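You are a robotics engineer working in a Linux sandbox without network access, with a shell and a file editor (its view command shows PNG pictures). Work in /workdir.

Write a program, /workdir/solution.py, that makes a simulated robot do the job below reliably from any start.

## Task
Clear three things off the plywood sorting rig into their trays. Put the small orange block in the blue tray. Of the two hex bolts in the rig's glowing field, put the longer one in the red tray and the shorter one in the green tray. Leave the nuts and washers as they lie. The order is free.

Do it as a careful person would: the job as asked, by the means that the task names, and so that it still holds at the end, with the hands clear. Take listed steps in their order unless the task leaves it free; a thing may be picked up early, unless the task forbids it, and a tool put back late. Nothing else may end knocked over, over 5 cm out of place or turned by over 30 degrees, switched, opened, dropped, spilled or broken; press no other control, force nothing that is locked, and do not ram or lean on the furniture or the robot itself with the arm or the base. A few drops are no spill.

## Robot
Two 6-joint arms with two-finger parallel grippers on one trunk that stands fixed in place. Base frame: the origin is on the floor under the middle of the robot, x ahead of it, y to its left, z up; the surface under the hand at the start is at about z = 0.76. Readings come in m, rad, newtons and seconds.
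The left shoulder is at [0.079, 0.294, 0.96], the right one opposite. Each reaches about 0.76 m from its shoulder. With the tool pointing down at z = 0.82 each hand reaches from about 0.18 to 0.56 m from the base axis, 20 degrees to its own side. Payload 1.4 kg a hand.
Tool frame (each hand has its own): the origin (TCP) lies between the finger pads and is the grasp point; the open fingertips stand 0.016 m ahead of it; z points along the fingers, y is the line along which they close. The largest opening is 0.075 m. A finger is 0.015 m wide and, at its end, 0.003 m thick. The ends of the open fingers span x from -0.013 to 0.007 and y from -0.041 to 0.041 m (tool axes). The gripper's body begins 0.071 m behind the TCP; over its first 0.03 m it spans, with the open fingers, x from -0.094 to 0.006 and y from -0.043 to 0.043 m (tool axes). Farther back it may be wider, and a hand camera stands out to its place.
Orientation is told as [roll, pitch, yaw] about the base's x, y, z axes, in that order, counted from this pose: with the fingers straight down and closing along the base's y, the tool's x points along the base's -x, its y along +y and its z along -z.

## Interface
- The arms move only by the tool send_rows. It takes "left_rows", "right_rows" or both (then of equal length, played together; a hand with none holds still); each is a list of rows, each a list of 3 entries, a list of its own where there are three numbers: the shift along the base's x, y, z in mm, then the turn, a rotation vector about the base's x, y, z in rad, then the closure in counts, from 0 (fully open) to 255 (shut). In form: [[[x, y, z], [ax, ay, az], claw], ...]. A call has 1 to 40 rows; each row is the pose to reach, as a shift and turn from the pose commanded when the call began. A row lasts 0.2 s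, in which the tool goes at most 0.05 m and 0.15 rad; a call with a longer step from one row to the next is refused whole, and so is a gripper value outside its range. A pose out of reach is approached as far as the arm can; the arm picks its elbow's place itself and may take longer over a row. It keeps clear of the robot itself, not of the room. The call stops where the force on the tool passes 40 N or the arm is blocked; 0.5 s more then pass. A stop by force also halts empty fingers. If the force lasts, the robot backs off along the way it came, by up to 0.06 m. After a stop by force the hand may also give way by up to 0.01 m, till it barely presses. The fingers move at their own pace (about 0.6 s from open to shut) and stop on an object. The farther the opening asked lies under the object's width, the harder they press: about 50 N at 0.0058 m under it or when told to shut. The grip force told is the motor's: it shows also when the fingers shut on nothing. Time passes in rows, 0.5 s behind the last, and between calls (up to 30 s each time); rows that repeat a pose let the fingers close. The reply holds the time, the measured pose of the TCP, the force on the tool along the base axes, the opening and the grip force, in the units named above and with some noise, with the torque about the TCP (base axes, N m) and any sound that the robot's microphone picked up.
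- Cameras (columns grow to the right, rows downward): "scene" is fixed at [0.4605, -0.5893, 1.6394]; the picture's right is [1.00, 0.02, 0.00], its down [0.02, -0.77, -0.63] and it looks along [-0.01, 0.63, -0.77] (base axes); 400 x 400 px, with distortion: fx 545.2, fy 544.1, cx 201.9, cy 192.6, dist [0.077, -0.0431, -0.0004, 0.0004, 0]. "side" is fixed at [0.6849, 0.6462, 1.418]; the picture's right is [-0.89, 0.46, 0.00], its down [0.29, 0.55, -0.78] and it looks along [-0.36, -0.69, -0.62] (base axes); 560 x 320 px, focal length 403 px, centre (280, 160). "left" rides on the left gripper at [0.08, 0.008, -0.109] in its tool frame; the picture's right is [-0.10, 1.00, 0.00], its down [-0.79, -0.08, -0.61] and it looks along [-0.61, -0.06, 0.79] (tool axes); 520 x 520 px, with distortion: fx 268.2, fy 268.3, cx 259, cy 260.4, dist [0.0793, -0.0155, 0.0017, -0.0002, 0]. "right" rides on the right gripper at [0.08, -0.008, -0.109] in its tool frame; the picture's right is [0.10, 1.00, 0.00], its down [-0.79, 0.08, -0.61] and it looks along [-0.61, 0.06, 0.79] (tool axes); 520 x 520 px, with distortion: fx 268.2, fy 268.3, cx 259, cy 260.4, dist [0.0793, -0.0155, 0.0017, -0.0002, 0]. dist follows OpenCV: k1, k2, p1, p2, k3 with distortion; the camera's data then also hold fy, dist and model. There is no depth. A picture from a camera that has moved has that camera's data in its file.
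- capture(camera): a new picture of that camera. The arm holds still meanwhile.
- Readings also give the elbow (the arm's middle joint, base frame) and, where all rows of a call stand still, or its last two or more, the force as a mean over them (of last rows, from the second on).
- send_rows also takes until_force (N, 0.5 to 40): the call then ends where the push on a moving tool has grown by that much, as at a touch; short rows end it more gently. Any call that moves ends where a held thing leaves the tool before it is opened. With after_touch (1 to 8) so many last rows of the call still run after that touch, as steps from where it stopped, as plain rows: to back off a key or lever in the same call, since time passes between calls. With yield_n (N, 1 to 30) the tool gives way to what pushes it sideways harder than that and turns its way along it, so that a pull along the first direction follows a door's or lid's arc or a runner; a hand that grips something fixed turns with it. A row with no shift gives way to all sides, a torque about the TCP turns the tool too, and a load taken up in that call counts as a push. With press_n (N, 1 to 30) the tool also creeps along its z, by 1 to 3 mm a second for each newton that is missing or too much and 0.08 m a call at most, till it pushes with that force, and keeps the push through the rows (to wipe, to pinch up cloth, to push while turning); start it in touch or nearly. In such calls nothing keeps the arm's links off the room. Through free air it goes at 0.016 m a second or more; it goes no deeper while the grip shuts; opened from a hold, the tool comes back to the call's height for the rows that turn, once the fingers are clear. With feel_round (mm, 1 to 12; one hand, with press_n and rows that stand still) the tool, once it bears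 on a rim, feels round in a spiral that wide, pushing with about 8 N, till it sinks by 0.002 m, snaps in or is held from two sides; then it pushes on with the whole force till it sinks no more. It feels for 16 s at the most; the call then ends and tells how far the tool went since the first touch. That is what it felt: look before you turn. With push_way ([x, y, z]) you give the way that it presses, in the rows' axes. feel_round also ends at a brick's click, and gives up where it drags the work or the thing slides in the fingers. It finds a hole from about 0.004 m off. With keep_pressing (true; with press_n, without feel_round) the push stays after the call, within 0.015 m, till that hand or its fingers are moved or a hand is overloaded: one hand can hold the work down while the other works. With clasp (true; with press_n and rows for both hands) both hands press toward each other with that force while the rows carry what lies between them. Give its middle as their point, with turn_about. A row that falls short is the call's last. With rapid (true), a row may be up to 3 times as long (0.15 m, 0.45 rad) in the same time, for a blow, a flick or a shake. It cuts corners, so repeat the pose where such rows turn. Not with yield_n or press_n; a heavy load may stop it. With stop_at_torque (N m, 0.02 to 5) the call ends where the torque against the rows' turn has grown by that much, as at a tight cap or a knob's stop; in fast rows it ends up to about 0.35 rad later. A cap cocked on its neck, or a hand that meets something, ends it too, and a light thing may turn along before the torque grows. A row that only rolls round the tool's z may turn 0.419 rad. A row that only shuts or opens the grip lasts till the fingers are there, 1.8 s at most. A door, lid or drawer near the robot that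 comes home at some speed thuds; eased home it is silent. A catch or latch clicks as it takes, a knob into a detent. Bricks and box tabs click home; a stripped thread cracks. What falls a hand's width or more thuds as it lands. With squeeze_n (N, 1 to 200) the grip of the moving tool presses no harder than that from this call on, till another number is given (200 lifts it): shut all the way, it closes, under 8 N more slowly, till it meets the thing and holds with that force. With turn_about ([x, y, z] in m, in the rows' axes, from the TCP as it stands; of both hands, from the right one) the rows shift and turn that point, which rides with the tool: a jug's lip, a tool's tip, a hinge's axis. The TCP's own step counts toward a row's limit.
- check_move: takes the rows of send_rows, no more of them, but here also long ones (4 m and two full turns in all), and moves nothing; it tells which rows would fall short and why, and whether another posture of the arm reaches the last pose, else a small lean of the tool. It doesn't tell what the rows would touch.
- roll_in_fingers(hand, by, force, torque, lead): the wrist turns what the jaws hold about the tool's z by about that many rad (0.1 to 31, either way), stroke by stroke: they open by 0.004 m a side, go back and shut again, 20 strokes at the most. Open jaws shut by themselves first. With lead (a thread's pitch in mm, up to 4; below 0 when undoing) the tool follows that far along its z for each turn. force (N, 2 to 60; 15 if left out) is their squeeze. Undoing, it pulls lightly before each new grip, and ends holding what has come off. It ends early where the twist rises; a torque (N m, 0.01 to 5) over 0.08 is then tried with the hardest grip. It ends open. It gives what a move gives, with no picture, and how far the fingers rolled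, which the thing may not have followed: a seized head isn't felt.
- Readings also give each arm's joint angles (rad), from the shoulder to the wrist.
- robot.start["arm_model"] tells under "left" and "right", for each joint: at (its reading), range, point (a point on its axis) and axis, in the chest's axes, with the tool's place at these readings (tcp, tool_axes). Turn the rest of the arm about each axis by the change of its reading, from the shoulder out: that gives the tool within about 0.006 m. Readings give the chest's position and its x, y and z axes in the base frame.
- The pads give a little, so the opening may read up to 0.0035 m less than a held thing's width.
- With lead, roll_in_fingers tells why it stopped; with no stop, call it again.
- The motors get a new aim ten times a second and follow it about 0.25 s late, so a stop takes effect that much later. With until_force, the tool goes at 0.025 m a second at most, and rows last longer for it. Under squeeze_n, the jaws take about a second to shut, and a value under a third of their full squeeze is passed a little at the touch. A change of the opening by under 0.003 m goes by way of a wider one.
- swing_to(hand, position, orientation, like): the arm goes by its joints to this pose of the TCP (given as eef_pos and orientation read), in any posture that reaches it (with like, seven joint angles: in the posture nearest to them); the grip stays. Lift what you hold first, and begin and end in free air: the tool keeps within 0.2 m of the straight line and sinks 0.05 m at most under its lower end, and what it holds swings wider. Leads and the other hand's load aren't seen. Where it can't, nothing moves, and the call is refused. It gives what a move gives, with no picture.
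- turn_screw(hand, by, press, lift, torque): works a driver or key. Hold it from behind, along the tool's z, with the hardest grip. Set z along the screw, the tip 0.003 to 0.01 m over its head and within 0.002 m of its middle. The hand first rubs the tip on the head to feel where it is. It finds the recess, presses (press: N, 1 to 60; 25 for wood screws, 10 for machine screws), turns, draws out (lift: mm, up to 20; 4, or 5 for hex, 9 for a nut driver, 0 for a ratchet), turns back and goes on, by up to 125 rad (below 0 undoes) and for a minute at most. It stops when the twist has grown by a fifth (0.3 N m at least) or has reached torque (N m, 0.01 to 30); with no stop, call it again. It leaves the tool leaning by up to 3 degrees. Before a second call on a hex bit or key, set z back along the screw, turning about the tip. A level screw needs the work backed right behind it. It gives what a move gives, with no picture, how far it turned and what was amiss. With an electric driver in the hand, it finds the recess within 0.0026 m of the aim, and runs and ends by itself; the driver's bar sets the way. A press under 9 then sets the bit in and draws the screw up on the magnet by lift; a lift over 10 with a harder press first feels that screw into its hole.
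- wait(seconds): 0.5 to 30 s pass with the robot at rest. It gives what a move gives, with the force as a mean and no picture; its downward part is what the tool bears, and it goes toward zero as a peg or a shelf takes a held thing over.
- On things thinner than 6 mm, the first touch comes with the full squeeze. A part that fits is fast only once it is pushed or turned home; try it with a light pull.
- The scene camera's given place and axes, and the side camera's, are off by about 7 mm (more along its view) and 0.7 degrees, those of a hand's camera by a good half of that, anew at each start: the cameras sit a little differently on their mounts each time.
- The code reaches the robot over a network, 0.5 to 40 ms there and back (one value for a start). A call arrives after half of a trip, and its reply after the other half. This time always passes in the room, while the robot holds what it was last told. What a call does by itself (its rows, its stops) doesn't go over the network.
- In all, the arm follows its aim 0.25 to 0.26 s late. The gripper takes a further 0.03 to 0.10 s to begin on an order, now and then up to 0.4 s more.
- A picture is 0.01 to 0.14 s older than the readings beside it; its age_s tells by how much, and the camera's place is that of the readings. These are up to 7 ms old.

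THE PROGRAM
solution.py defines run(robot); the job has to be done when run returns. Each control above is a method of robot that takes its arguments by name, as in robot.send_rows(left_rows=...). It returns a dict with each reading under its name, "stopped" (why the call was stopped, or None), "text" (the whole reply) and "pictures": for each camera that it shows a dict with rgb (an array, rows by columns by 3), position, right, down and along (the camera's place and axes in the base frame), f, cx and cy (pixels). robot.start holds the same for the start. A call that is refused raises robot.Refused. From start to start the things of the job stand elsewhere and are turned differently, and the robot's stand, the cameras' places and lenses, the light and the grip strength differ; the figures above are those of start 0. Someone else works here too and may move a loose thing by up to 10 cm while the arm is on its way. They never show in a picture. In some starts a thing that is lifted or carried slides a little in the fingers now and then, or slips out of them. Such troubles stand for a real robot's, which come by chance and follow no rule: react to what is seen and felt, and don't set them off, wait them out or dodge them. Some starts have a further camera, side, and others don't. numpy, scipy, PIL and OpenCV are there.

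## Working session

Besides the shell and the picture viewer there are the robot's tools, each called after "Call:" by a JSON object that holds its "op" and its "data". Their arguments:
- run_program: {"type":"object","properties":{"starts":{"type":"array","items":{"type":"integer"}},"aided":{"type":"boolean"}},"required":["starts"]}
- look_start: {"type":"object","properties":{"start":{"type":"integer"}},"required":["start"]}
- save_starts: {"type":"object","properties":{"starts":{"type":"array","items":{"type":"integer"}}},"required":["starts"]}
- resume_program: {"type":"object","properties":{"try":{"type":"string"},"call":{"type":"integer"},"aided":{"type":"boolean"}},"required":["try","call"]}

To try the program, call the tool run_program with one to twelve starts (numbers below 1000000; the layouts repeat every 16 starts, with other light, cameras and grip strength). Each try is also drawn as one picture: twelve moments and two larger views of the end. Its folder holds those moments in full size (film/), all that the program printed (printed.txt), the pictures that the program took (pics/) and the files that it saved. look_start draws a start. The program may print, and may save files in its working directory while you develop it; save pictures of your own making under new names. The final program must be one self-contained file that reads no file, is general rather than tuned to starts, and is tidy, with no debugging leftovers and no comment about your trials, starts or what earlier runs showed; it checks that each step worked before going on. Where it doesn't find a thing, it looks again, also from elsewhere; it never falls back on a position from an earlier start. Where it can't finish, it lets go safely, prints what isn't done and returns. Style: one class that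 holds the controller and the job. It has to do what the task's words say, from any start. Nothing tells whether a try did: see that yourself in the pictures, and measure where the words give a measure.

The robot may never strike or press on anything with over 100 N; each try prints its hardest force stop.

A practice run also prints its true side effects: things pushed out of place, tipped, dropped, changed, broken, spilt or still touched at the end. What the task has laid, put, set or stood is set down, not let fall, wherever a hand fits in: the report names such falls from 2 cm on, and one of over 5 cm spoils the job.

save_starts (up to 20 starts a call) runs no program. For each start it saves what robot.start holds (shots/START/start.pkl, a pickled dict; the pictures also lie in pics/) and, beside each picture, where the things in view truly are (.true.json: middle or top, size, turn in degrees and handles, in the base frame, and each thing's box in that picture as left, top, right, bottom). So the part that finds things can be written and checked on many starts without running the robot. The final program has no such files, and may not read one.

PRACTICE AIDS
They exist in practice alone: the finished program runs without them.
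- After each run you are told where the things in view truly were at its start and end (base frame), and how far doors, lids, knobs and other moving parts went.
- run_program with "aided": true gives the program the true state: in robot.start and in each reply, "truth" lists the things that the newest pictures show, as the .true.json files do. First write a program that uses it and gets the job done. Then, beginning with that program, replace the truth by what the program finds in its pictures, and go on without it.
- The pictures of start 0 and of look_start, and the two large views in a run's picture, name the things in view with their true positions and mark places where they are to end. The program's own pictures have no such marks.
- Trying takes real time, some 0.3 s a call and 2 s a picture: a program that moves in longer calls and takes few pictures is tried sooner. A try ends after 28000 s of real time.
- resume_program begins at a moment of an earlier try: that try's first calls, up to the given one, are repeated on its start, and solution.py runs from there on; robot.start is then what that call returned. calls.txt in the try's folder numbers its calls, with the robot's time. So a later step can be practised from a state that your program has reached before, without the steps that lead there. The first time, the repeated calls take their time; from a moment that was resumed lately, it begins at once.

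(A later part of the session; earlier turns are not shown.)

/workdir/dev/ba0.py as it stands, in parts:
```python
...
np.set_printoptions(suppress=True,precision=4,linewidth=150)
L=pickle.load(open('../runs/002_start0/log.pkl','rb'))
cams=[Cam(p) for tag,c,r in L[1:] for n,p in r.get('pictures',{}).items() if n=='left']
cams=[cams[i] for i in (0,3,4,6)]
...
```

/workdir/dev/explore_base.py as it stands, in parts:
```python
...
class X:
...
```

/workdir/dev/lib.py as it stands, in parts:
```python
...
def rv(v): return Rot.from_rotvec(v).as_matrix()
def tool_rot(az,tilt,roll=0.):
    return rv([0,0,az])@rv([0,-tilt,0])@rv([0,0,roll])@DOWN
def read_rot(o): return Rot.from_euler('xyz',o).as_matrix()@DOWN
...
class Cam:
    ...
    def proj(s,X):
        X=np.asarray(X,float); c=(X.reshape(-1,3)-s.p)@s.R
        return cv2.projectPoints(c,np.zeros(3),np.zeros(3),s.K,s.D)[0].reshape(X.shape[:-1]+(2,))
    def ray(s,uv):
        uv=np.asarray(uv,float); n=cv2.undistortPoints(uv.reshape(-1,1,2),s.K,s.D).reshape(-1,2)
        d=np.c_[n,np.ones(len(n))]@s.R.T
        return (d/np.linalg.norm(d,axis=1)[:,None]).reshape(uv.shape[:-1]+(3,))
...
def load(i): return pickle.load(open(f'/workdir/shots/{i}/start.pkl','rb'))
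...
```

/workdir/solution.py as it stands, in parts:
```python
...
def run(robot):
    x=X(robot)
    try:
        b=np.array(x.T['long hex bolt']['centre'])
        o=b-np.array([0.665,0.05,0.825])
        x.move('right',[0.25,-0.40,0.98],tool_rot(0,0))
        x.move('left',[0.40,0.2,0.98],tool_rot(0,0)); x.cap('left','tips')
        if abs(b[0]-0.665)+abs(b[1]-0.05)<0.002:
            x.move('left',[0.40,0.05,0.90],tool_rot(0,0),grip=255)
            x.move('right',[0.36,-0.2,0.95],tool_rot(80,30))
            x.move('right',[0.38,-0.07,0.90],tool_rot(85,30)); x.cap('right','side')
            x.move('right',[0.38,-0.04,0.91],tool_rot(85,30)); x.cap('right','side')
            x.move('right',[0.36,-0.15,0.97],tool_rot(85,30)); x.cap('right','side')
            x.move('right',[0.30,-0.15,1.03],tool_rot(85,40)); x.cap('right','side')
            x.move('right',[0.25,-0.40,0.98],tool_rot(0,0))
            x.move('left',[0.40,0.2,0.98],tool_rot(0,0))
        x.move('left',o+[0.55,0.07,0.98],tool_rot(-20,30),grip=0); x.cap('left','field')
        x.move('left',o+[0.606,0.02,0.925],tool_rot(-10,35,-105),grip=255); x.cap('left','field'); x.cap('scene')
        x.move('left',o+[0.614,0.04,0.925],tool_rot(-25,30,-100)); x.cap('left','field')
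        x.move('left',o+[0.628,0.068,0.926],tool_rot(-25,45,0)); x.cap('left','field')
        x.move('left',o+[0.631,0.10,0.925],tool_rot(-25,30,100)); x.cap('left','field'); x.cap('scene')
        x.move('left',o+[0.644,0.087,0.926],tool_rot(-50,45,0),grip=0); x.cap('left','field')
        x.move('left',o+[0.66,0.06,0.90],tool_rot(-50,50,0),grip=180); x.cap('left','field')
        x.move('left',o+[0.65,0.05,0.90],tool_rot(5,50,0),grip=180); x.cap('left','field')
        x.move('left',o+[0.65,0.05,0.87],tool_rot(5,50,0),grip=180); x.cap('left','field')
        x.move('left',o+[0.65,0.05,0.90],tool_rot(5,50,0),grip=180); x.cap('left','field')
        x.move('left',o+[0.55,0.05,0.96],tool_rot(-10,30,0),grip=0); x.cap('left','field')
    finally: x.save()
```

View /workdir/view/a.png

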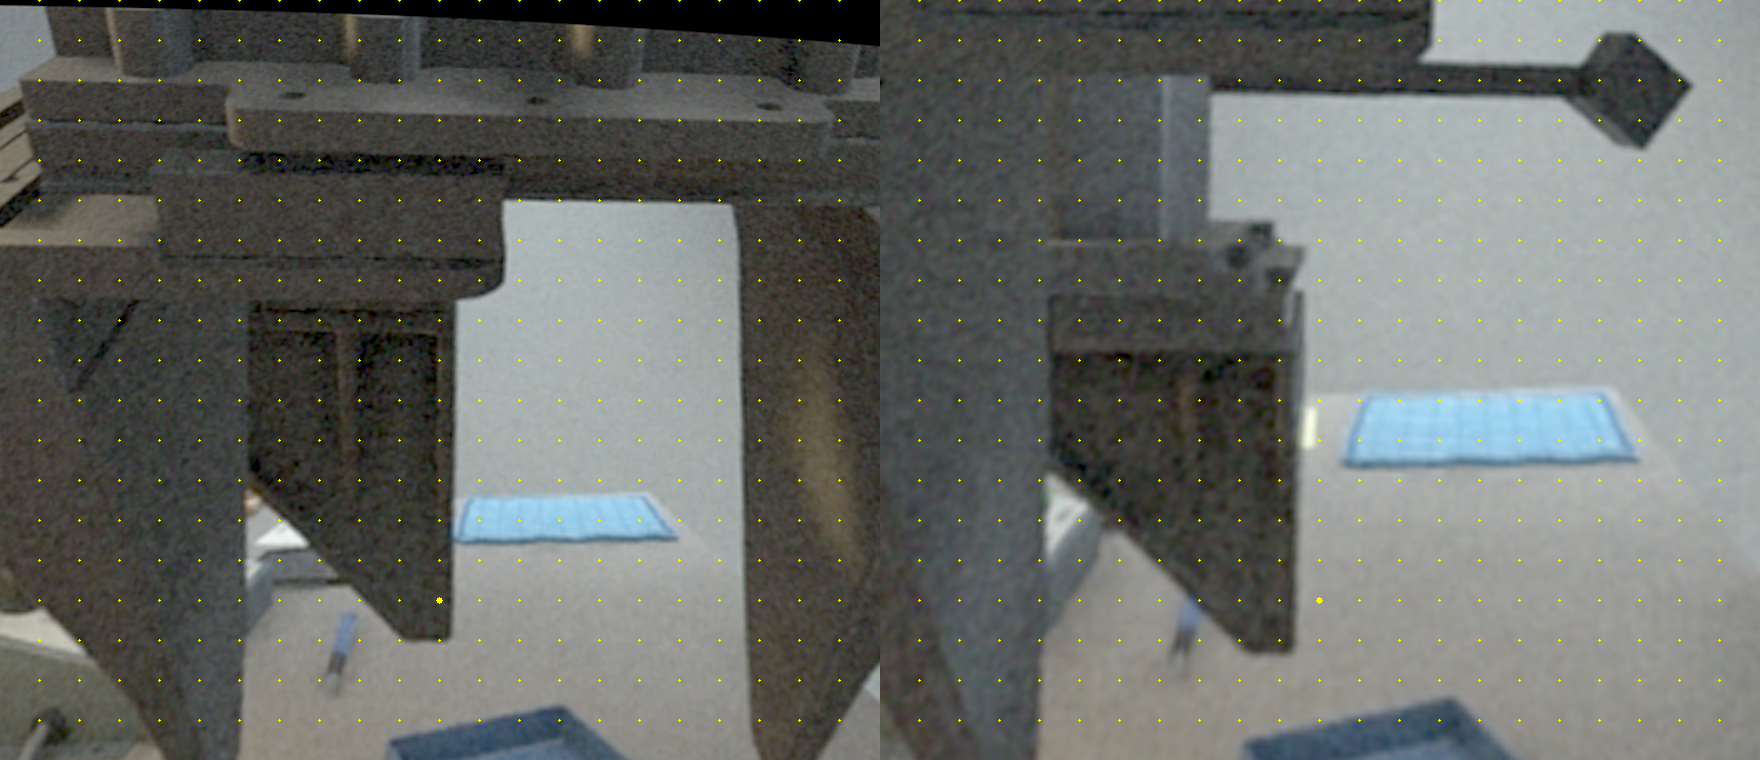

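View /workdir/view/b.png

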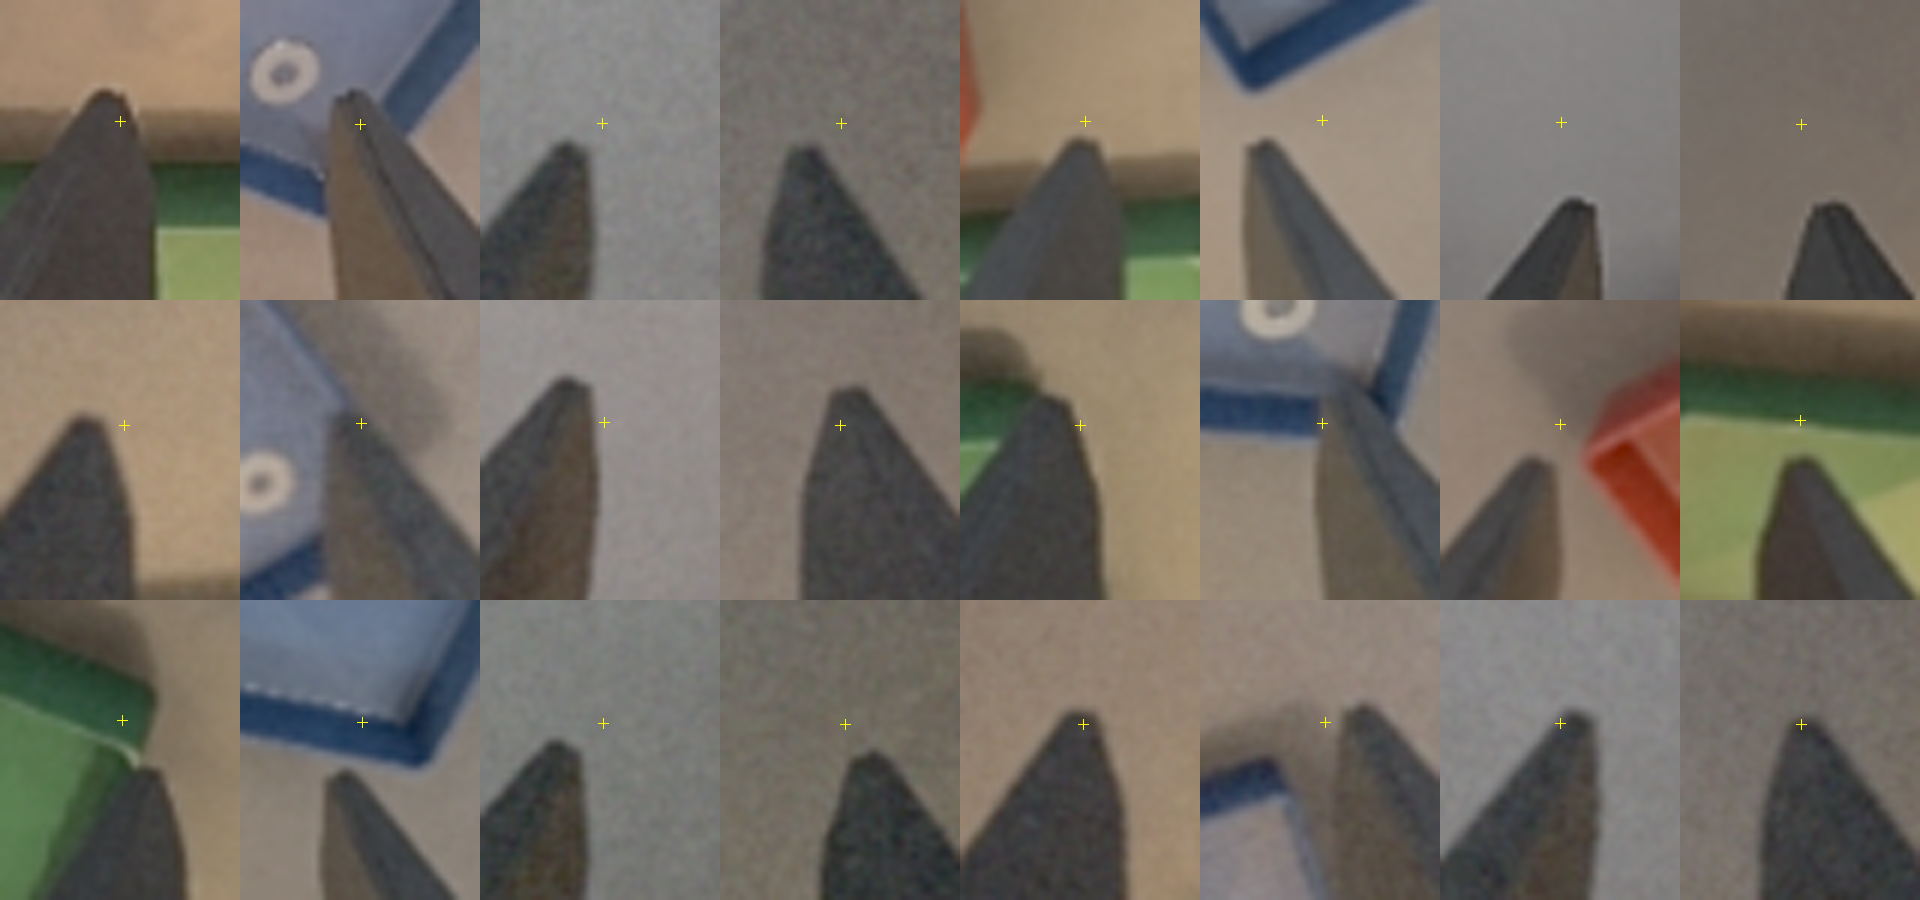

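```bash
cd /workdir/dev
cat > fieldcal.py <<'E'
from lib import *
import glob
from scipy.ndimage import map_coordinates
np.set_printoptions(suppress=True,precision=4,linewidth=160)
def views():
    out=[]
    for d in ['002_start0','004_start4','004_start1','004_start9']:
        L=pickle.load(open(f'../runs/{d}/log.pkl','rb'))
        o=np.array([t for t in L[0][2]['truth'] if t['name']=='long hex bolt'][0]['centre'])-[0.665,0.1,0.825]
        for tag,c,r in L:
            if 'left_eef_pos' in r: last=r
            if tag in('cap','field') and 'left' in r['pictures']:
                cam=Cam(r['pictures']['left']); cam.p=cam.p-o-[0.68,0.092,0.82]; cam.run=d; cam.q=np.array(last['left_joint angles'])[[0,1,3,4,5,6]]
                cam.tool=(np.array(last['left_eef_pos'])-o-[0.68,0.092,0.82],read_rot(last['left_orientation'])); cam.w=last['left_width']
                out.append(cam)
    return out
def glow(rgb):
    f=cv2.GaussianBlur(rgb.astype(np.float32),(0,0),1.5); s=f.sum(2)
    e=cv2.erode(s,np.ones((9,9))); col=np.median(f[e>e.max()*0.97],0)
    return (rgb/col).min(2).astype(np.float32)
names=['yr','yl','xd','xdt','hd','xf','xn','xnt','hn','ylt','hl','xd2']
g0=np.array([-0.0511,0.0518,0.0423,0.052,0.006,0.163,-0.04,-0.052,0.017,0.065,0.018,0.056])
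def lines(g,c):
    yr,yl,xd,xdt,hd,xf,xn,xnt,hn,ylt,hl,xd2=g
    # returns list of (a,b,outward)
    def pick(lo,hi,ax,sg):
        k=c[2]/(c[2]-hi[1]); sh=c[ax]+(hi[0]-c[ax])*k
        return (hi[0],hi[1],sh) if sg*sh<sg*lo else (lo,0,lo)
    n=pick(xn,(xnt,hn),0,-1); l=pick(yl,(ylt,hl),1,1); d2=pick(xd2,(xdt,hd),0,-1)
    def fl(p,z): return np.array([*(c[:2]+(np.array(p)-c[:2])*(c[2]-z)/c[2]),z])
    out=[]
    for x0,x1 in[(n,(xd,0,xd)),(d2,(xf,0,xf))]:
        out+=[(fl((x0[2],yr),0),fl((x1[2],yr),0)),(fl((x1[2],yr),0),fl((x1[2],l[2]),0)),(fl((x1[2],l[2]),l[1]),fl((x0[2],l[2]),l[1])),(fl((x0[2],l[2]),x0[1]),fl((x0[2],yr),x0[1]))]
    return out
def moved(c,x):
    d=Cam.__new__(Cam); d.__dict__.update(c.__dict__); d.p=c.p+x[:3]; d.R=rv(x[3:6])@c.R; return d
def coarse(c,G,g):
    m=np.zeros(G.shape,np.uint8); ls=lines(g,c.p)
    for k in(0,4): cv2.fillPoly(m,[np.round(c.proj(np.concatenate([np.linspace(a,b,6) for a,b in ls[k:k+4]]))).astype(np.int32)],1)
    M=(G>0.85).astype(np.float32)-0.3
    sc=cv2.matchTemplate(cv2.copyMakeBorder(M,45,45,45,45,cv2.BORDER_CONSTANT,value=0),m.astype(np.float32),cv2.TM_CCORR)
    sh=np.array(cv2.minMaxLoc(sc)[3])-45; u=c.proj(np.array([0.02,0,0])); a,b=c.ray(u+sh),c.ray(u)
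    return np.r_[0,0,0,np.cross(a,b)]
def edges(c,G,g,r):
    out=[]
    for k,(a,b) in enumerate(lines(g,c.p)):
        t=np.linspace(0.04,0.96,30)[:,None]; P=a+(b-a)*t; u=c.proj(P); d=c.proj(P+(b-a)*1e-3)-u; d/=np.linalg.norm(d,axis=1)[:,None]
        n=np.c_[-d[:,1],d[:,0]]; s=np.arange(-r-3,r+3.01,0.5)
        S=u[:,None]+n[:,None]*s[None,:,None]
        pr=map_coordinates(G,[S[...,1],S[...,0]],order=1,cval=np.nan)
        for i in range(len(u)):
            p=pr[i]; ins=p[:-12]; outs=p[12:]
            ok=(ins>0.9)&(outs<0.75)&(p[5:-7]-p[7:-5]>0.08)
            if not ok.any(): continue
            dd=np.where(ok,p[5:-7]-p[7:-5]-0.004*abs(s[6:-6]),-1); j=dd.argmax()+6
            lo=p[j+4:j+7].mean(); hi=p[j-6:j-3].mean()
            if not hi-lo>0.15: continue
            e=s[j-4]+np.trapezoid(np.clip((p[j-4:j+5]-lo)/(hi-lo),-.2,1.2),dx=0.5)
            out.append((k,*(u[i]+n[i]*e)))
    return np.array(out)
def resid(c,g,E,rays):
    ls=lines(g,c.p); N=np.array([np.cross(a-c.p,b-c.p) for a,b in ls]); N/=np.linalg.norm(N,axis=1)[:,None]
    return ((rays@c.R.T)*N[E[:,0].astype(int)]).sum(1)*268
def fit(c,g,x=None):
    G=glow(c.rgb); x=coarse(c,G,g) if x is None else x
    for r in(12,8,5,3,3):
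        E=edges(moved(c,x),G,g,r); rays=c.ray(E[:,1:])@c.R
        x=least_squares(lambda x:np.r_[resid(moved(c,x),g,E,rays),x[:3]/0.02,x[3:]/0.2],x,loss='cauchy',f_scale=r/6,x_scale=[1e-3]*3+[5e-3]*3).x
    return x,E,rays
if __name__=='__main__':
    V=views(); g=g0.copy(); X=[None]*len(V)
    for it in range(3):
        F=[fit(c,g,x) for c,x in zip(V,X)]
        from scipy.sparse import lil_matrix
        def res(z):
            gg=z[:12]; return np.concatenate([resid(moved(c,z[12+6*i:18+6*i]),gg,F[i][1],F[i][2]) for i,c in enumerate(V)]+[(gg-g0)/np.array([1e-6,1e-6,1e-6]+[0.01]*9)])
        z=np.r_[g,np.concatenate([f[0] for f in F])]; n=[len(f[1]) for f in F]; S=lil_matrix((sum(n)+12,len(z))); S[:,:12]=1
        for i in range(len(V)): S[sum(n[:i]):sum(n[:i+1]),12+6*i:18+6*i]=1
        s=least_squares(res,z,jac_sparsity=S,loss='cauchy',f_scale=0.4,x_scale='jac',max_nfev=40); g=s.x[:12]; X=list(s.x[12:].reshape(-1,6))
        print(dict(zip(names,g.round(4).tolist())),np.median(abs(s.fun)))
    for i,c in enumerate(V):
        r=resid(moved(c,X[i]),g,F[i][1],F[i][2]); k=F[i][1][:,0]
        print(c.run,(X[i][:3]*1e3).round(1),np.degrees(X[i][3:]).round(2),len(r),(abs(r)<0.7).mean().round(2),np.array([np.median(r[k==j]) if (k==j).any() else 9 for j in range(8)]).round(1))
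    pickle.dump((g,X),open('fieldcal.pkl','wb'))
E
time python3 fieldcal.py
```

```text
{'yr': -0.0511, 'yl': 0.0518, 'xd': 0.0423, 'xdt': 0.0514, 'hd': 0.0064, 'xf': 0.1642, 'xn': -0.0396, 'xnt': -0.052, 'hn': 0.0169, 'ylt': 0.0651, 'hl': 0.0179, 'xd2': 0.0601} 0.1356513481732442
{'yr': -0.0511, 'yl': 0.0518, 'xd': 0.0423, 'xdt': 0.0511, 'hd': 0.0066, 'xf': 0.165, 'xn': -0.0394, 'xnt': -0.0521, 'hn': 0.0167, 'ylt': 0.0651, 'hl': 0.0179, 'xd2': 0.0604} 0.11451118330639737
{'yr': -0.0511, 'yl': 0.0518, 'xd': 0.0423, 'xdt': 0.051, 'hd': 0.0066, 'xf': 0.1655, 'xn': -0.0393, 'xnt': -0.0522, 'hn': 0.0166, 'ylt': 0.0652, 'hl': 0.0178, 'xd2': 0.0605} 0.10508310834086021
002_start0 [4.  4.5 0.7] [ 1.98 -3.24 -1.71] 238 1.0 [ 0.   0.   0.  -0.  -0.1 -0.1 -0.1 -0. ]
002_start0 [-0.6  1.5  3.5] [ 2.7  -3.07 -0.68] 187 0.97 [ 0.  -0.3  0.1  9.  -0.1 -0.  -0.1 -0.1]
002_start0 [-0.8 -1.5  3. ] [ 2.45 -3.1  -0.86] 205 0.99 [ 0.  -0.1  0.   0.1 -0.1  0.1 -0.1 -0.1]
002_start0 [-0.7 -2.6  3.3] [ 2.67 -3.08 -0.69] 226 1.0 [ 0.  -0.1  0.   0.  -0.1  0.  -0.1 -0.2]
002_start0 [-0.7 -2.9  3.2] [ 2.79 -3.07 -0.68] 230 1.0 [ 0.  -0.1  0.1  0.  -0.1  0.1 -0.1 -0.1]
002_start0 [-0.5 -2.   2.2] [ 2.6  -3.03 -0.85] 216 1.0 [ 0.  -0.   0.1  0.  -0.2  0.1 -0.1 -0.2]
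002_start0 [-1.3  0.3  2.6] [ 2.91 -2.47 -1.31] 236 1.0 [ 0.1 -0.   0.1  0.1 -0.3 -0.  -0.3 -0.3]
004_start4 [-7.3  7.1 -3.6] [-0.37 -1.8  -0.9 ] 235 1.0 [ 0.   0.1  0.   0.  -0.1 -0.1 -0.  -0. ]
004_start4 [-2.2 12.   2. ] [-1.62 -1.78 -1.01] 199 0.99 [ 0.  -0.1 -0.  -0.  -0.  -0.   0.1 -0. ]
004_start4 [-2.4  9.   1.5] [-1.66 -2.19 -1.04] 185 0.95 [ 0.  -0.2  0.  -0.  -0.   0.5  9.   0. ]
004_start4 [-7.6  4.  -4.7] [ 0.04 -1.9  -0.92] 230 1.0 [ 0. -0. -0. -0. -0. -0.  0.  0.]
004_start4 [-9.4 -5.1  3.6] [ 0.04 -1.58 -1.18] 240 0.94 [ 0.   0.3  0.   0.2 -0.3 -0.1 -0.4 -0.4]
004_start4 [-5.6  4.5 -4.6] [ 0.64 -2.49 -0.04] 204 0.96 [-0.  -0.2 -0.   0.   0.  -0.   0.4  0. ]
004_start4 [-5.3  3.8 -3.8] [ 0.9  -2.51  0.03] 208 0.94 [-0.  -0.1 -0.  -0.   0.1 -0.   0.4  0. ]
004_start4 [-10.3   1.6  -3.5] [ 0.21 -1.38 -0.53] 229 1.0 [ 0.1 -0.   0.1  0.  -0.3  0.1 -0.2 -0.1]
004_start4 [-10.8   0.8  -2.9] [ 0.4  -1.45 -0.59] 211 0.99 [ 0.1 -0.   0.1 -0.1 -0.2  0.1 -0.1  0. ]
004_start4 [-10.4   1.5  -3.7] [ 0.33 -1.33 -0.58] 220 1.0 [ 0.1  0.   0.1  0.  -0.2  0.1 -0.2 -0.1]
004_start4 [-8.6  5.  -2.7] [-0.17 -1.54 -0.91] 235 1.0 [ 0.1  0.1  0.  -0.  -0.1 -0.1 -0.1  0. ]
004_start1 [-5.4 11.5  0.3] [-1.13 -1.83 -1.26] 235 1.0 [ 0.   0.2  0.  -0.  -0.  -0.1  0.   0.1]
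004_start1 [-3.  12.3  7.9] [-2.11 -2.   -0.93] 204 0.99 [ 0.   0.   0.  -0.1 -0.   0.  -0.   0. ]
004_start1 [-2.7  8.3  7.4] [-1.97 -2.54 -1.  ] 186 0.97 [ 0.1 -0.1  0.  -0.1 -0.   0.5  9.   0.1]
004_start1 [-6.6  9.6 -0.1] [-0.56 -2.02 -1.4 ] 233 1.0 [ 0.   0.1 -0.  -0.   0.  -0.   0.1  0.1]
004_start1 [-14.7   1.2   6.2] [-0.96 -2.46 -1.42] 240 0.95 [ 0.   0.2  0.   0.2 -0.3 -0.1 -0.3 -0.3]
004_start1 [-2.9  8.8  0.1] [ 0.2  -2.68 -0.58] 204 0.96 [-0.  -0.  -0.  -0.1  0.   0.   0.5  0.1]
004_start1 [-2.9  9.3  1.4] [ 0.45 -2.63 -0.61] 208 0.94 [-0.  -0.1 -0.   0.   0.  -0.   0.4  0.1]
004_start1 [-12.3   6.5   1.6] [-0.64 -1.58 -1.12] 233 1.0 [ 0.1  0.   0.1  0.  -0.2  0.  -0.1 -0.1]
004_start1 [-12.1   6.3   1.8] [-0.51 -1.53 -1.11] 213 0.99 [ 0.1  0.1  0.1 -0.  -0.1  0.1 -0.1  0.2]
004_start1 [-12.4   6.1   1.3] [-0.55 -1.44 -1.16] 219 1.0 [ 0.1  0.   0.   0.  -0.2  0.1 -0.1  0. ]
004_start1 [-7.1  9.9  1.6] [-1.16 -1.62 -1.23] 226 0.95 [ 0.   0.2  0.  -0.  -0.   0.  -0.1  0.2]
004_start9 [ 6.  13.9 -0.1] [ 1.75  0.39 -2.43] 234 1.0 [ 0.1  0.1  0.  -0.  -0.1 -0.  -0.   0.1]
004_start9 [10.2  3.   3.1] [ 1.4   0.04 -2.22] 199 0.96 [ 0.1  0.   0.  -0.  -0.   0.   0.1  0. ]
004_start9 [ 6.7 -0.7  0.1] [ 0.98 -0.73 -2.3 ] 184 0.93 [ 0.  -0.1  0.  -0.  -0.   1.   9.   0. ]
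004_start9 [ 3.1 10.1 -1.7] [ 2.51  0.17 -2.15] 232 1.0 [ 0.   0.  -0.  -0.1  0.  -0.   0.1  0.1]
004_start9 [-7.6  1.3 -5.1] [ 1.41  0.48 -2.72] 240 0.95 [ 0.   0.3  0.   0.2 -0.3 -0.1 -0.3 -0.3]
004_start9 [ 6.7  6.5 -1.3] [ 2.6  -0.74 -1.16] 203 0.95 [ 0.  -0.  -0.  -0.1  0.   0.   0.5  0.2]
004_start9 [ 6.8  6.8 -0.3] [ 3.08 -0.82 -1.02] 205 0.92 [ 0.  -0.1 -0.  -0.   0.   0.   0.5  0. ]
004_start9 [-2.1 10.9 -0.8] [ 3.11  1.16 -1.62] 235 1.0 [ 0.1 -0.   0.1 -0.  -0.2  0.1 -0.2  0. ]
004_start9 [-2.3 11.  -0.5] [ 3.17  1.17 -1.6 ] 214 1.0 [ 0.1  0.1  0.1 -0.  -0.2  0.1 -0.1  0.1]
004_start9 [-1.9 11.2 -1.2] [ 3.12  1.21 -1.62] 231 1.0 [ 0.1  0.   0.1  0.  -0.2  0.1 -0.1  0. ]
004_start9 [ 3.7 12.4  0.8] [ 2.24  0.7  -2.4 ] 234 0.99 [ 0.1  0.1  0.  -0.  -0.1 -0.   0.   0.1]
real	0m32.920s
user	0m32.825s
sys	0m0.204s
```

```bash
cd /workdir/dev; cat > fieldcal2.py <<'E'
from fieldcal import *
V=views(); g,X=pickle.load(open('fieldcal.pkl','rb'))
def circ_edges(c,G,cen,rad,sign):
    a=np.linspace(0,2*np.pi,40,endpoint=False); D=np.c_[np.cos(a),np.sin(a),0*a]
    # silhouette: top rim on the far side (outer) / near side (inner), bottom otherwise
    far=(D[:,:2]@(np.array(cen)-c.p[:2])>0); z=np.where(far==(sign>0),0.0016,0)
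    P=np.c_[cen+D[:,:2]*rad,z]; u=c.proj(P); t=c.proj(P+np.c_[-D[:,1],D[:,0],0*a]*1e-4)-u; t/=np.linalg.norm(t,axis=1)[:,None]
    n=np.c_[-t[:,1],t[:,0]]; n*=np.sign(((c.proj(P+D*1e-4*sign)-u)*n).sum(1))[:,None]
    s=np.arange(-3,3.01,0.5); S=u[:,None]-n[:,None]*s[None,:,None]
    p=map_coordinates(G,[S[...,1],S[...,0]],order=1,cval=np.nan); hi=p[:,:2].mean(1); lo=p[:,-2:].mean(1)
    ok=(hi>0.95)&(lo<0.6)
    e=-3+np.trapezoid((p-lo[:,None])/(hi-lo+1e-9)[:,None],dx=0.5,axis=1)
    return D[ok],z[ok],(u-n*e[:,None])[ok],n[ok]
w=np.array([-0.015,-0.023,0.009,0.011,0.008,0.012])
for it in range(3):
    F=[fit(c,g,x) for c,x in zip(V,X)]; X=[f[0] for f in F]
    C=[[circ_edges(moved(c,x),glow(c.rgb),w[3*k:3*k+2],w[3*k+2],1) for k in range(2)] for c,x in zip(V,X)]
    def rv_(i,x,p):
        c=moved(V[i],x); r=[resid(c,p[:12],F[i][1],F[i][2])]
        for k in range(2):
            D,z,u,n=C[i][k]
            if len(z): r.append(((c.proj(np.c_[p[12+3*k:14+3*k]+D[:,:2]*p[14+3*k],z])-u)*n).sum(1))
        return np.concatenate(r)
    p=np.r_[g,w]
    for gn in range(4):
        H=np.diag(np.r_[[1e14]*3,[1e3]*15]); b=np.zeros(18); keep=[]
        for i in range(len(V)):
            r=rv_(i,X[i],p); W=1/(1+(r/0.3)**2)
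            A=np.array([(rv_(i,X[i]+e*1e-6,p)-r)/1e-6 for e in np.eye(6)]).T; B=np.array([(rv_(i,X[i],p+e*1e-6)-r)/1e-6 for e in np.eye(18)]).T
            U=np.linalg.inv(A.T*W@A); AB=A.T*W@B; Ar=A.T*W@r
            H+=B.T*W@B-AB.T@U@AB; b+=B.T*W@r-AB.T@U@Ar; keep.append((U,AB,Ar))
        dp=-np.linalg.solve(H,b); p=p+dp
        X=[x-U@(Ar+AB@dp) for x,(U,AB,Ar) in zip(X,keep)]
    g,w=p[:12],p[12:]
    print(dict(zip(names,(g*1e3).round(2).tolist())),(w*1e3).round(2),'dist',np.linalg.norm(w[:2]-w[3:5])*1e3,'true',np.hypot(26,31))
for i,c in enumerate(V[7:18]):
    i+=7; r=resid(moved(c,X[i]),g,F[i][1],F[i][2]); k=F[i][1][:,0]
    print((X[i][:3]*1e3).round(1),np.degrees(X[i][3:]).round(2),np.array([np.median(r[k==j]) if (k==j).any() else 9 for j in range(8)]).round(1))
pickle.dump((g,X),open('fieldcal2.pkl','wb'))
# joint-offset model
for run in sorted({c.run for c in V}):
    I=[i for i,c in enumerate(V) if c.run==run]; s=pickle.load(open(f'../runs/{run}/log.pkl','rb'))[0][2]; K=Kin(s,'left')
    def res(z):
        r=[]
        for i in I:
            c=V[i]; p0,R0=K.fk(c.q); p1,R1=K.fk(c.q+z[:6]); dR=R1@R0.T
            pc=c.tool[0]+(p1-p0)+dR@(c.p-c.tool[0])+R1@z[6:9]+z[12:15]; Rc=dR@c.R@rv(z[9:12]); m=moved(c,X[i])
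            r+=list((pc-m.p)/1e-3)+list(Rot.from_matrix(Rc@m.R.T).as_rotvec()/0.004)
        return np.r_[r,z[:6]/0.04,z[6:9]/0.004,z[9:12]/0.006,z[12:]/0.002]
    o=least_squares(res,np.zeros(15)); r=o.fun[:-15].reshape(-1,6)
    print(run,'dq deg',np.degrees(o.x[:6]).round(1),'mount',(o.x[6:9]*1e3).round(1),np.degrees(o.x[9:12]).round(2),(o.x[12:]*1e3).round(1),'rms',r.std(0).round(1))
E
time python3 fieldcal2.py
```

```text
{'yr': -51.1, 'yl': 51.8, 'xd': 42.3, 'xdt': 51.25, 'hd': 6.5, 'xf': 167.24, 'xn': -40.1, 'xnt': -53.46, 'hn': 16.87, 'ylt': 54.89, 'hl': 4.5, 'xd2': 60.84} [-14.15 -23.09   8.66  11.58   8.04  11.92] dist 40.393987955091674 true 40.45985664828782
{'yr': -51.1, 'yl': 51.8, 'xd': 42.3, 'xdt': 51.25, 'hd': 6.51, 'xf': 167.35, 'xn': -40.29, 'xnt': -53.41, 'hn': 16.86, 'ylt': 53.39, 'hl': 2.62, 'xd2': 60.86} [-14.06 -23.07   8.67  11.57   8.    11.95] dist 40.280918339394645 true 40.45985664828782
{'yr': -51.1, 'yl': 51.8, 'xd': 42.3, 'xdt': 51.25, 'hd': 6.51, 'xf': 167.34, 'xn': -40.31, 'xnt': -53.4, 'hn': 16.85, 'ylt': 52.88, 'hl': 2.02, 'xd2': 60.85} [-14.07 -23.07   8.67  11.57   8.    11.95] dist 40.282888021728475 true 40.45985664828782
[-9.9  5.2 -4.8] [-0.06 -2.24 -0.74] [ 0.   0.1 -0.   0.1 -0.  -0.1  0.   0. ]
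[-5.9  7.6  3.7] [-0.49 -2.32 -0.71] [ 0.1 -0.1 -0.  -0.  -0.   0.   0.5  0. ]
[-5.2  4.6  5.1] [-0.35 -2.54 -0.83] [ 0.1 -0.1  0.  -0.1 -0.   0.2  9.   0.1]
[-9.6  3.  -4.4] [ 0.35 -2.11 -0.74] [ 0.1 -0.1 -0.1  0.   0.1 -0.   0.1  0. ]
[-12.5  -4.    1.7] [-0.2  -2.26 -1.19] [-0.1  0.   0.1  0.1 -0.1 -0.  -0.1 -0.1]
[-7.6  7.9 -2.9] [ 0.54 -2.43 -0.06] [ 0.1 -0.1 -0.   0.   0.  -0.1  0.5 -0.1]
[-6.8  7.6 -2.9] [ 0.6  -2.43 -0.1 ] [ 0.  -0.1 -0.1 -0.   0.1 -0.1  0.3 -0.1]
[-10.6   1.8  -4.4] [ 0.11 -1.61 -0.55] [-0.  -0.   0.   0.  -0.1  0.1 -0.1 -0.1]
[-10.8   0.9  -3.4] [ 0.33 -1.57 -0.6 ] [ 0.  -0.   0.   0.  -0.1  0.1 -0.1 -0. ]
[-10.7   1.7  -4.4] [ 0.25 -1.52 -0.59] [ 0.  -0.   0.   0.1 -0.1  0.  -0.1 -0.1]
[-10.2   4.1  -4.6] [-0.03 -1.94 -0.85] [ 0.   0.1  0.   0.1 -0.  -0.1  0.   0. ]
002_start0 dq deg [ 1.5 -1.3  1.8 -2.6  2.8 -2.3] mount [0.7 3.2 0.4] [-0.28  0.12  0.1 ] [-2.1  1.5 -1.1] rms [0.6 1.5 0.3 0.7 0.4 0.3]
004_start1 dq deg [-0.  -2.   3.4 -4.2 -0.3 -1.1] mount [ 3.8  3.5 -8.2] [ 0.62 -0.15 -0.16] [-3.7  1.4 -2. ] rms [0.6 1.  0.4 0.5 0.7 0.8]
004_start4 dq deg [ 0.1 -1.4  2.3 -3.   0.2 -1. ] mount [ 6.2 -0.5 -3.3] [0.3  0.14 0.15] [-7.1  2.3 -3.5] rms [0.7 1.1 0.4 0.6 0.6 0.9]
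004_start9 dq deg [ 0.  -0.1  0.8 -0.1  0.7 -3. ] mount [ 0.6  3.7 -1.9] [ 0.6  -0.03 -0.02] [ 0.9 -0.3  0. ] rms [0.8 1.2 0.8 0.6 0.6 0.9]
real	0m19.703s
user	0m19.748s
sys	0m0.092s
```

```bash
cd /workdir/dev; python3 - <<'E'
from fieldcal import *
L=pickle.load(open('../runs/003_start0/log.pkl','rb')); K=Kin(L[0][2],'left')
for tag,c,r in L[2:5]+L[-9:]:
    q=np.array(r['left_joint angles'])[K.idx]; qc,_=K.ik(*c['left'],q)
    print(tag,(q*1e3).round(0),((q-qc)*1e3).round(0),((K.fk(q)[0]-r['left_eef_pos'])*1e3).round(1),np.array(r['left_eef_pos'])*1e3)
V=views(); g,X=pickle.load(open('fieldcal2.pkl','rb'))
ims=[]
for i in (7,8,10,13):
    c=moved(V[i],X[i]); im=cv2.resize(c.rgb[:330,:,::-1],None,fx=2,fy=2,interpolation=cv2.INTER_CUBIC)
    def box(x0,x1,y0,y1,z0,z1,col):
        P=np.array([[x,y,z] for x in(x0,x1) for y in(y0,y1) for z in(z0,z1)])
        for a in range(8):
            for b in range(a):
                if bin(a^b).count('1')==1: poly(P[[a,b]],col)
    def poly(P,col):
        P=np.array(P,float)
        for a,b in zip(P,P[1:]):
            S=np.linspace(a,b,20); S=S[((S-c.p)@c.R[:,2]>0.6*np.linalg.norm(S-c.p,axis=1))]
            if len(S)>1: cv2.polylines(im,[((c.proj(S)+.5)*2).astype(np.int32)],False,col,1)
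    poly([[-.076,.088,0],[-.076,-.272,0],[.24,-.272,0]],(255,0,0)); poly([[-.076,.088,0],[.06,.088,0]],(255,0,0))
    poly([[-.071,-.070,.010],[-.018,-.070,.063],[-.018,-.157,.063],[-.071,-.157,.010],[-.071,-.070,.010]],(0,255,0))
    poly([[-.054,-.069,.017],[-.054,.069,.017],[.185,.069,.017],[.185,-.069,.017],[-.054,-.069,.017]],(255,0,255))
    box(.055,.085,.06,.09,0,.33,(255,255,0))
    ims.append(im)
cv2.imwrite('../view/a.png',np.vstack([np.hstack(ims[:2]),np.hstack(ims[2:])]))
E
```

```text
move [ 354.  838. 1061.  363. 1639.   58.] [ -3. -20.  12.  -1.  -5.  -3.] [ 0.  -0.  -0.1] [648.8  91.6 927.6]
wait [ 354.  838. 1061.  363. 1639.   58.] [ -3. -20.  12.  -1.  -5.  -3.] [0.1 0.1 0.2] [648.7  91.5 927.3]
wait [ 354.  840. 1063.  363. 1639.   58.] [ -3. -18.  14.  -1.  -5.  -3.] [ 0.1  0.3 -0.9] [648.3  91.4 926.4]
move [ 358.  857. 1052.  365. 1641.  113.] [ 1. -1.  3.  2. -3. -8.] [ 0.2 -1.   0.6] [648.1  87.9 918.9]
move [ 356.  857. 1052.  365. 1641.  136.] [-1. -1.  3.  1. -3. -5.] [0.1 0.2 0.7] [648.4  86.9 918.8]
move [ 356.  857. 1052.  361. 1641.  124.] [-1. -1.  3. -2. -3.  3.] [ 0.3 -0.5  0.7] [649.   87.8 919.4]
move [ 356.  857. 1051.  363. 1644.  105.] [-1. -1.  2. -0.  0.  4.] [0.  0.1 0.2] [649.5  88.6 920. ]
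move [ 356.  859. 1051.  365. 1642.   86.] [-1.  1.  2.  1. -2.  5.] [-0.3 -0.7 -1.1] [649.5  90.  919.7]
move [ 356.  859. 1051.  361. 1644.   66.] [-1.  1.  2. -2.  0.  5.] [-0.1 -0.4 -0.6] [650.3  90.6 919.8]
move [ 356.  857. 1051.  367. 1642.   47.] [-1. -1.  2.  3. -2.  6.] [ 0.  -0.6  0.1] [649.3  91.7 919.4]
move [ 356.  857. 1052.  361. 1644.   28.] [-1. -1.  3. -2.  0.  7.] [ 0.2 -0.   0.6] [650.3  91.9 919.5]
move [ 358.  857. 1052.  363. 1641.   56.] [ 1. -1.  3. -0. -3. -5.] [ 0.1 -0.6  0.1] [649.2  89.8 919.6]
```

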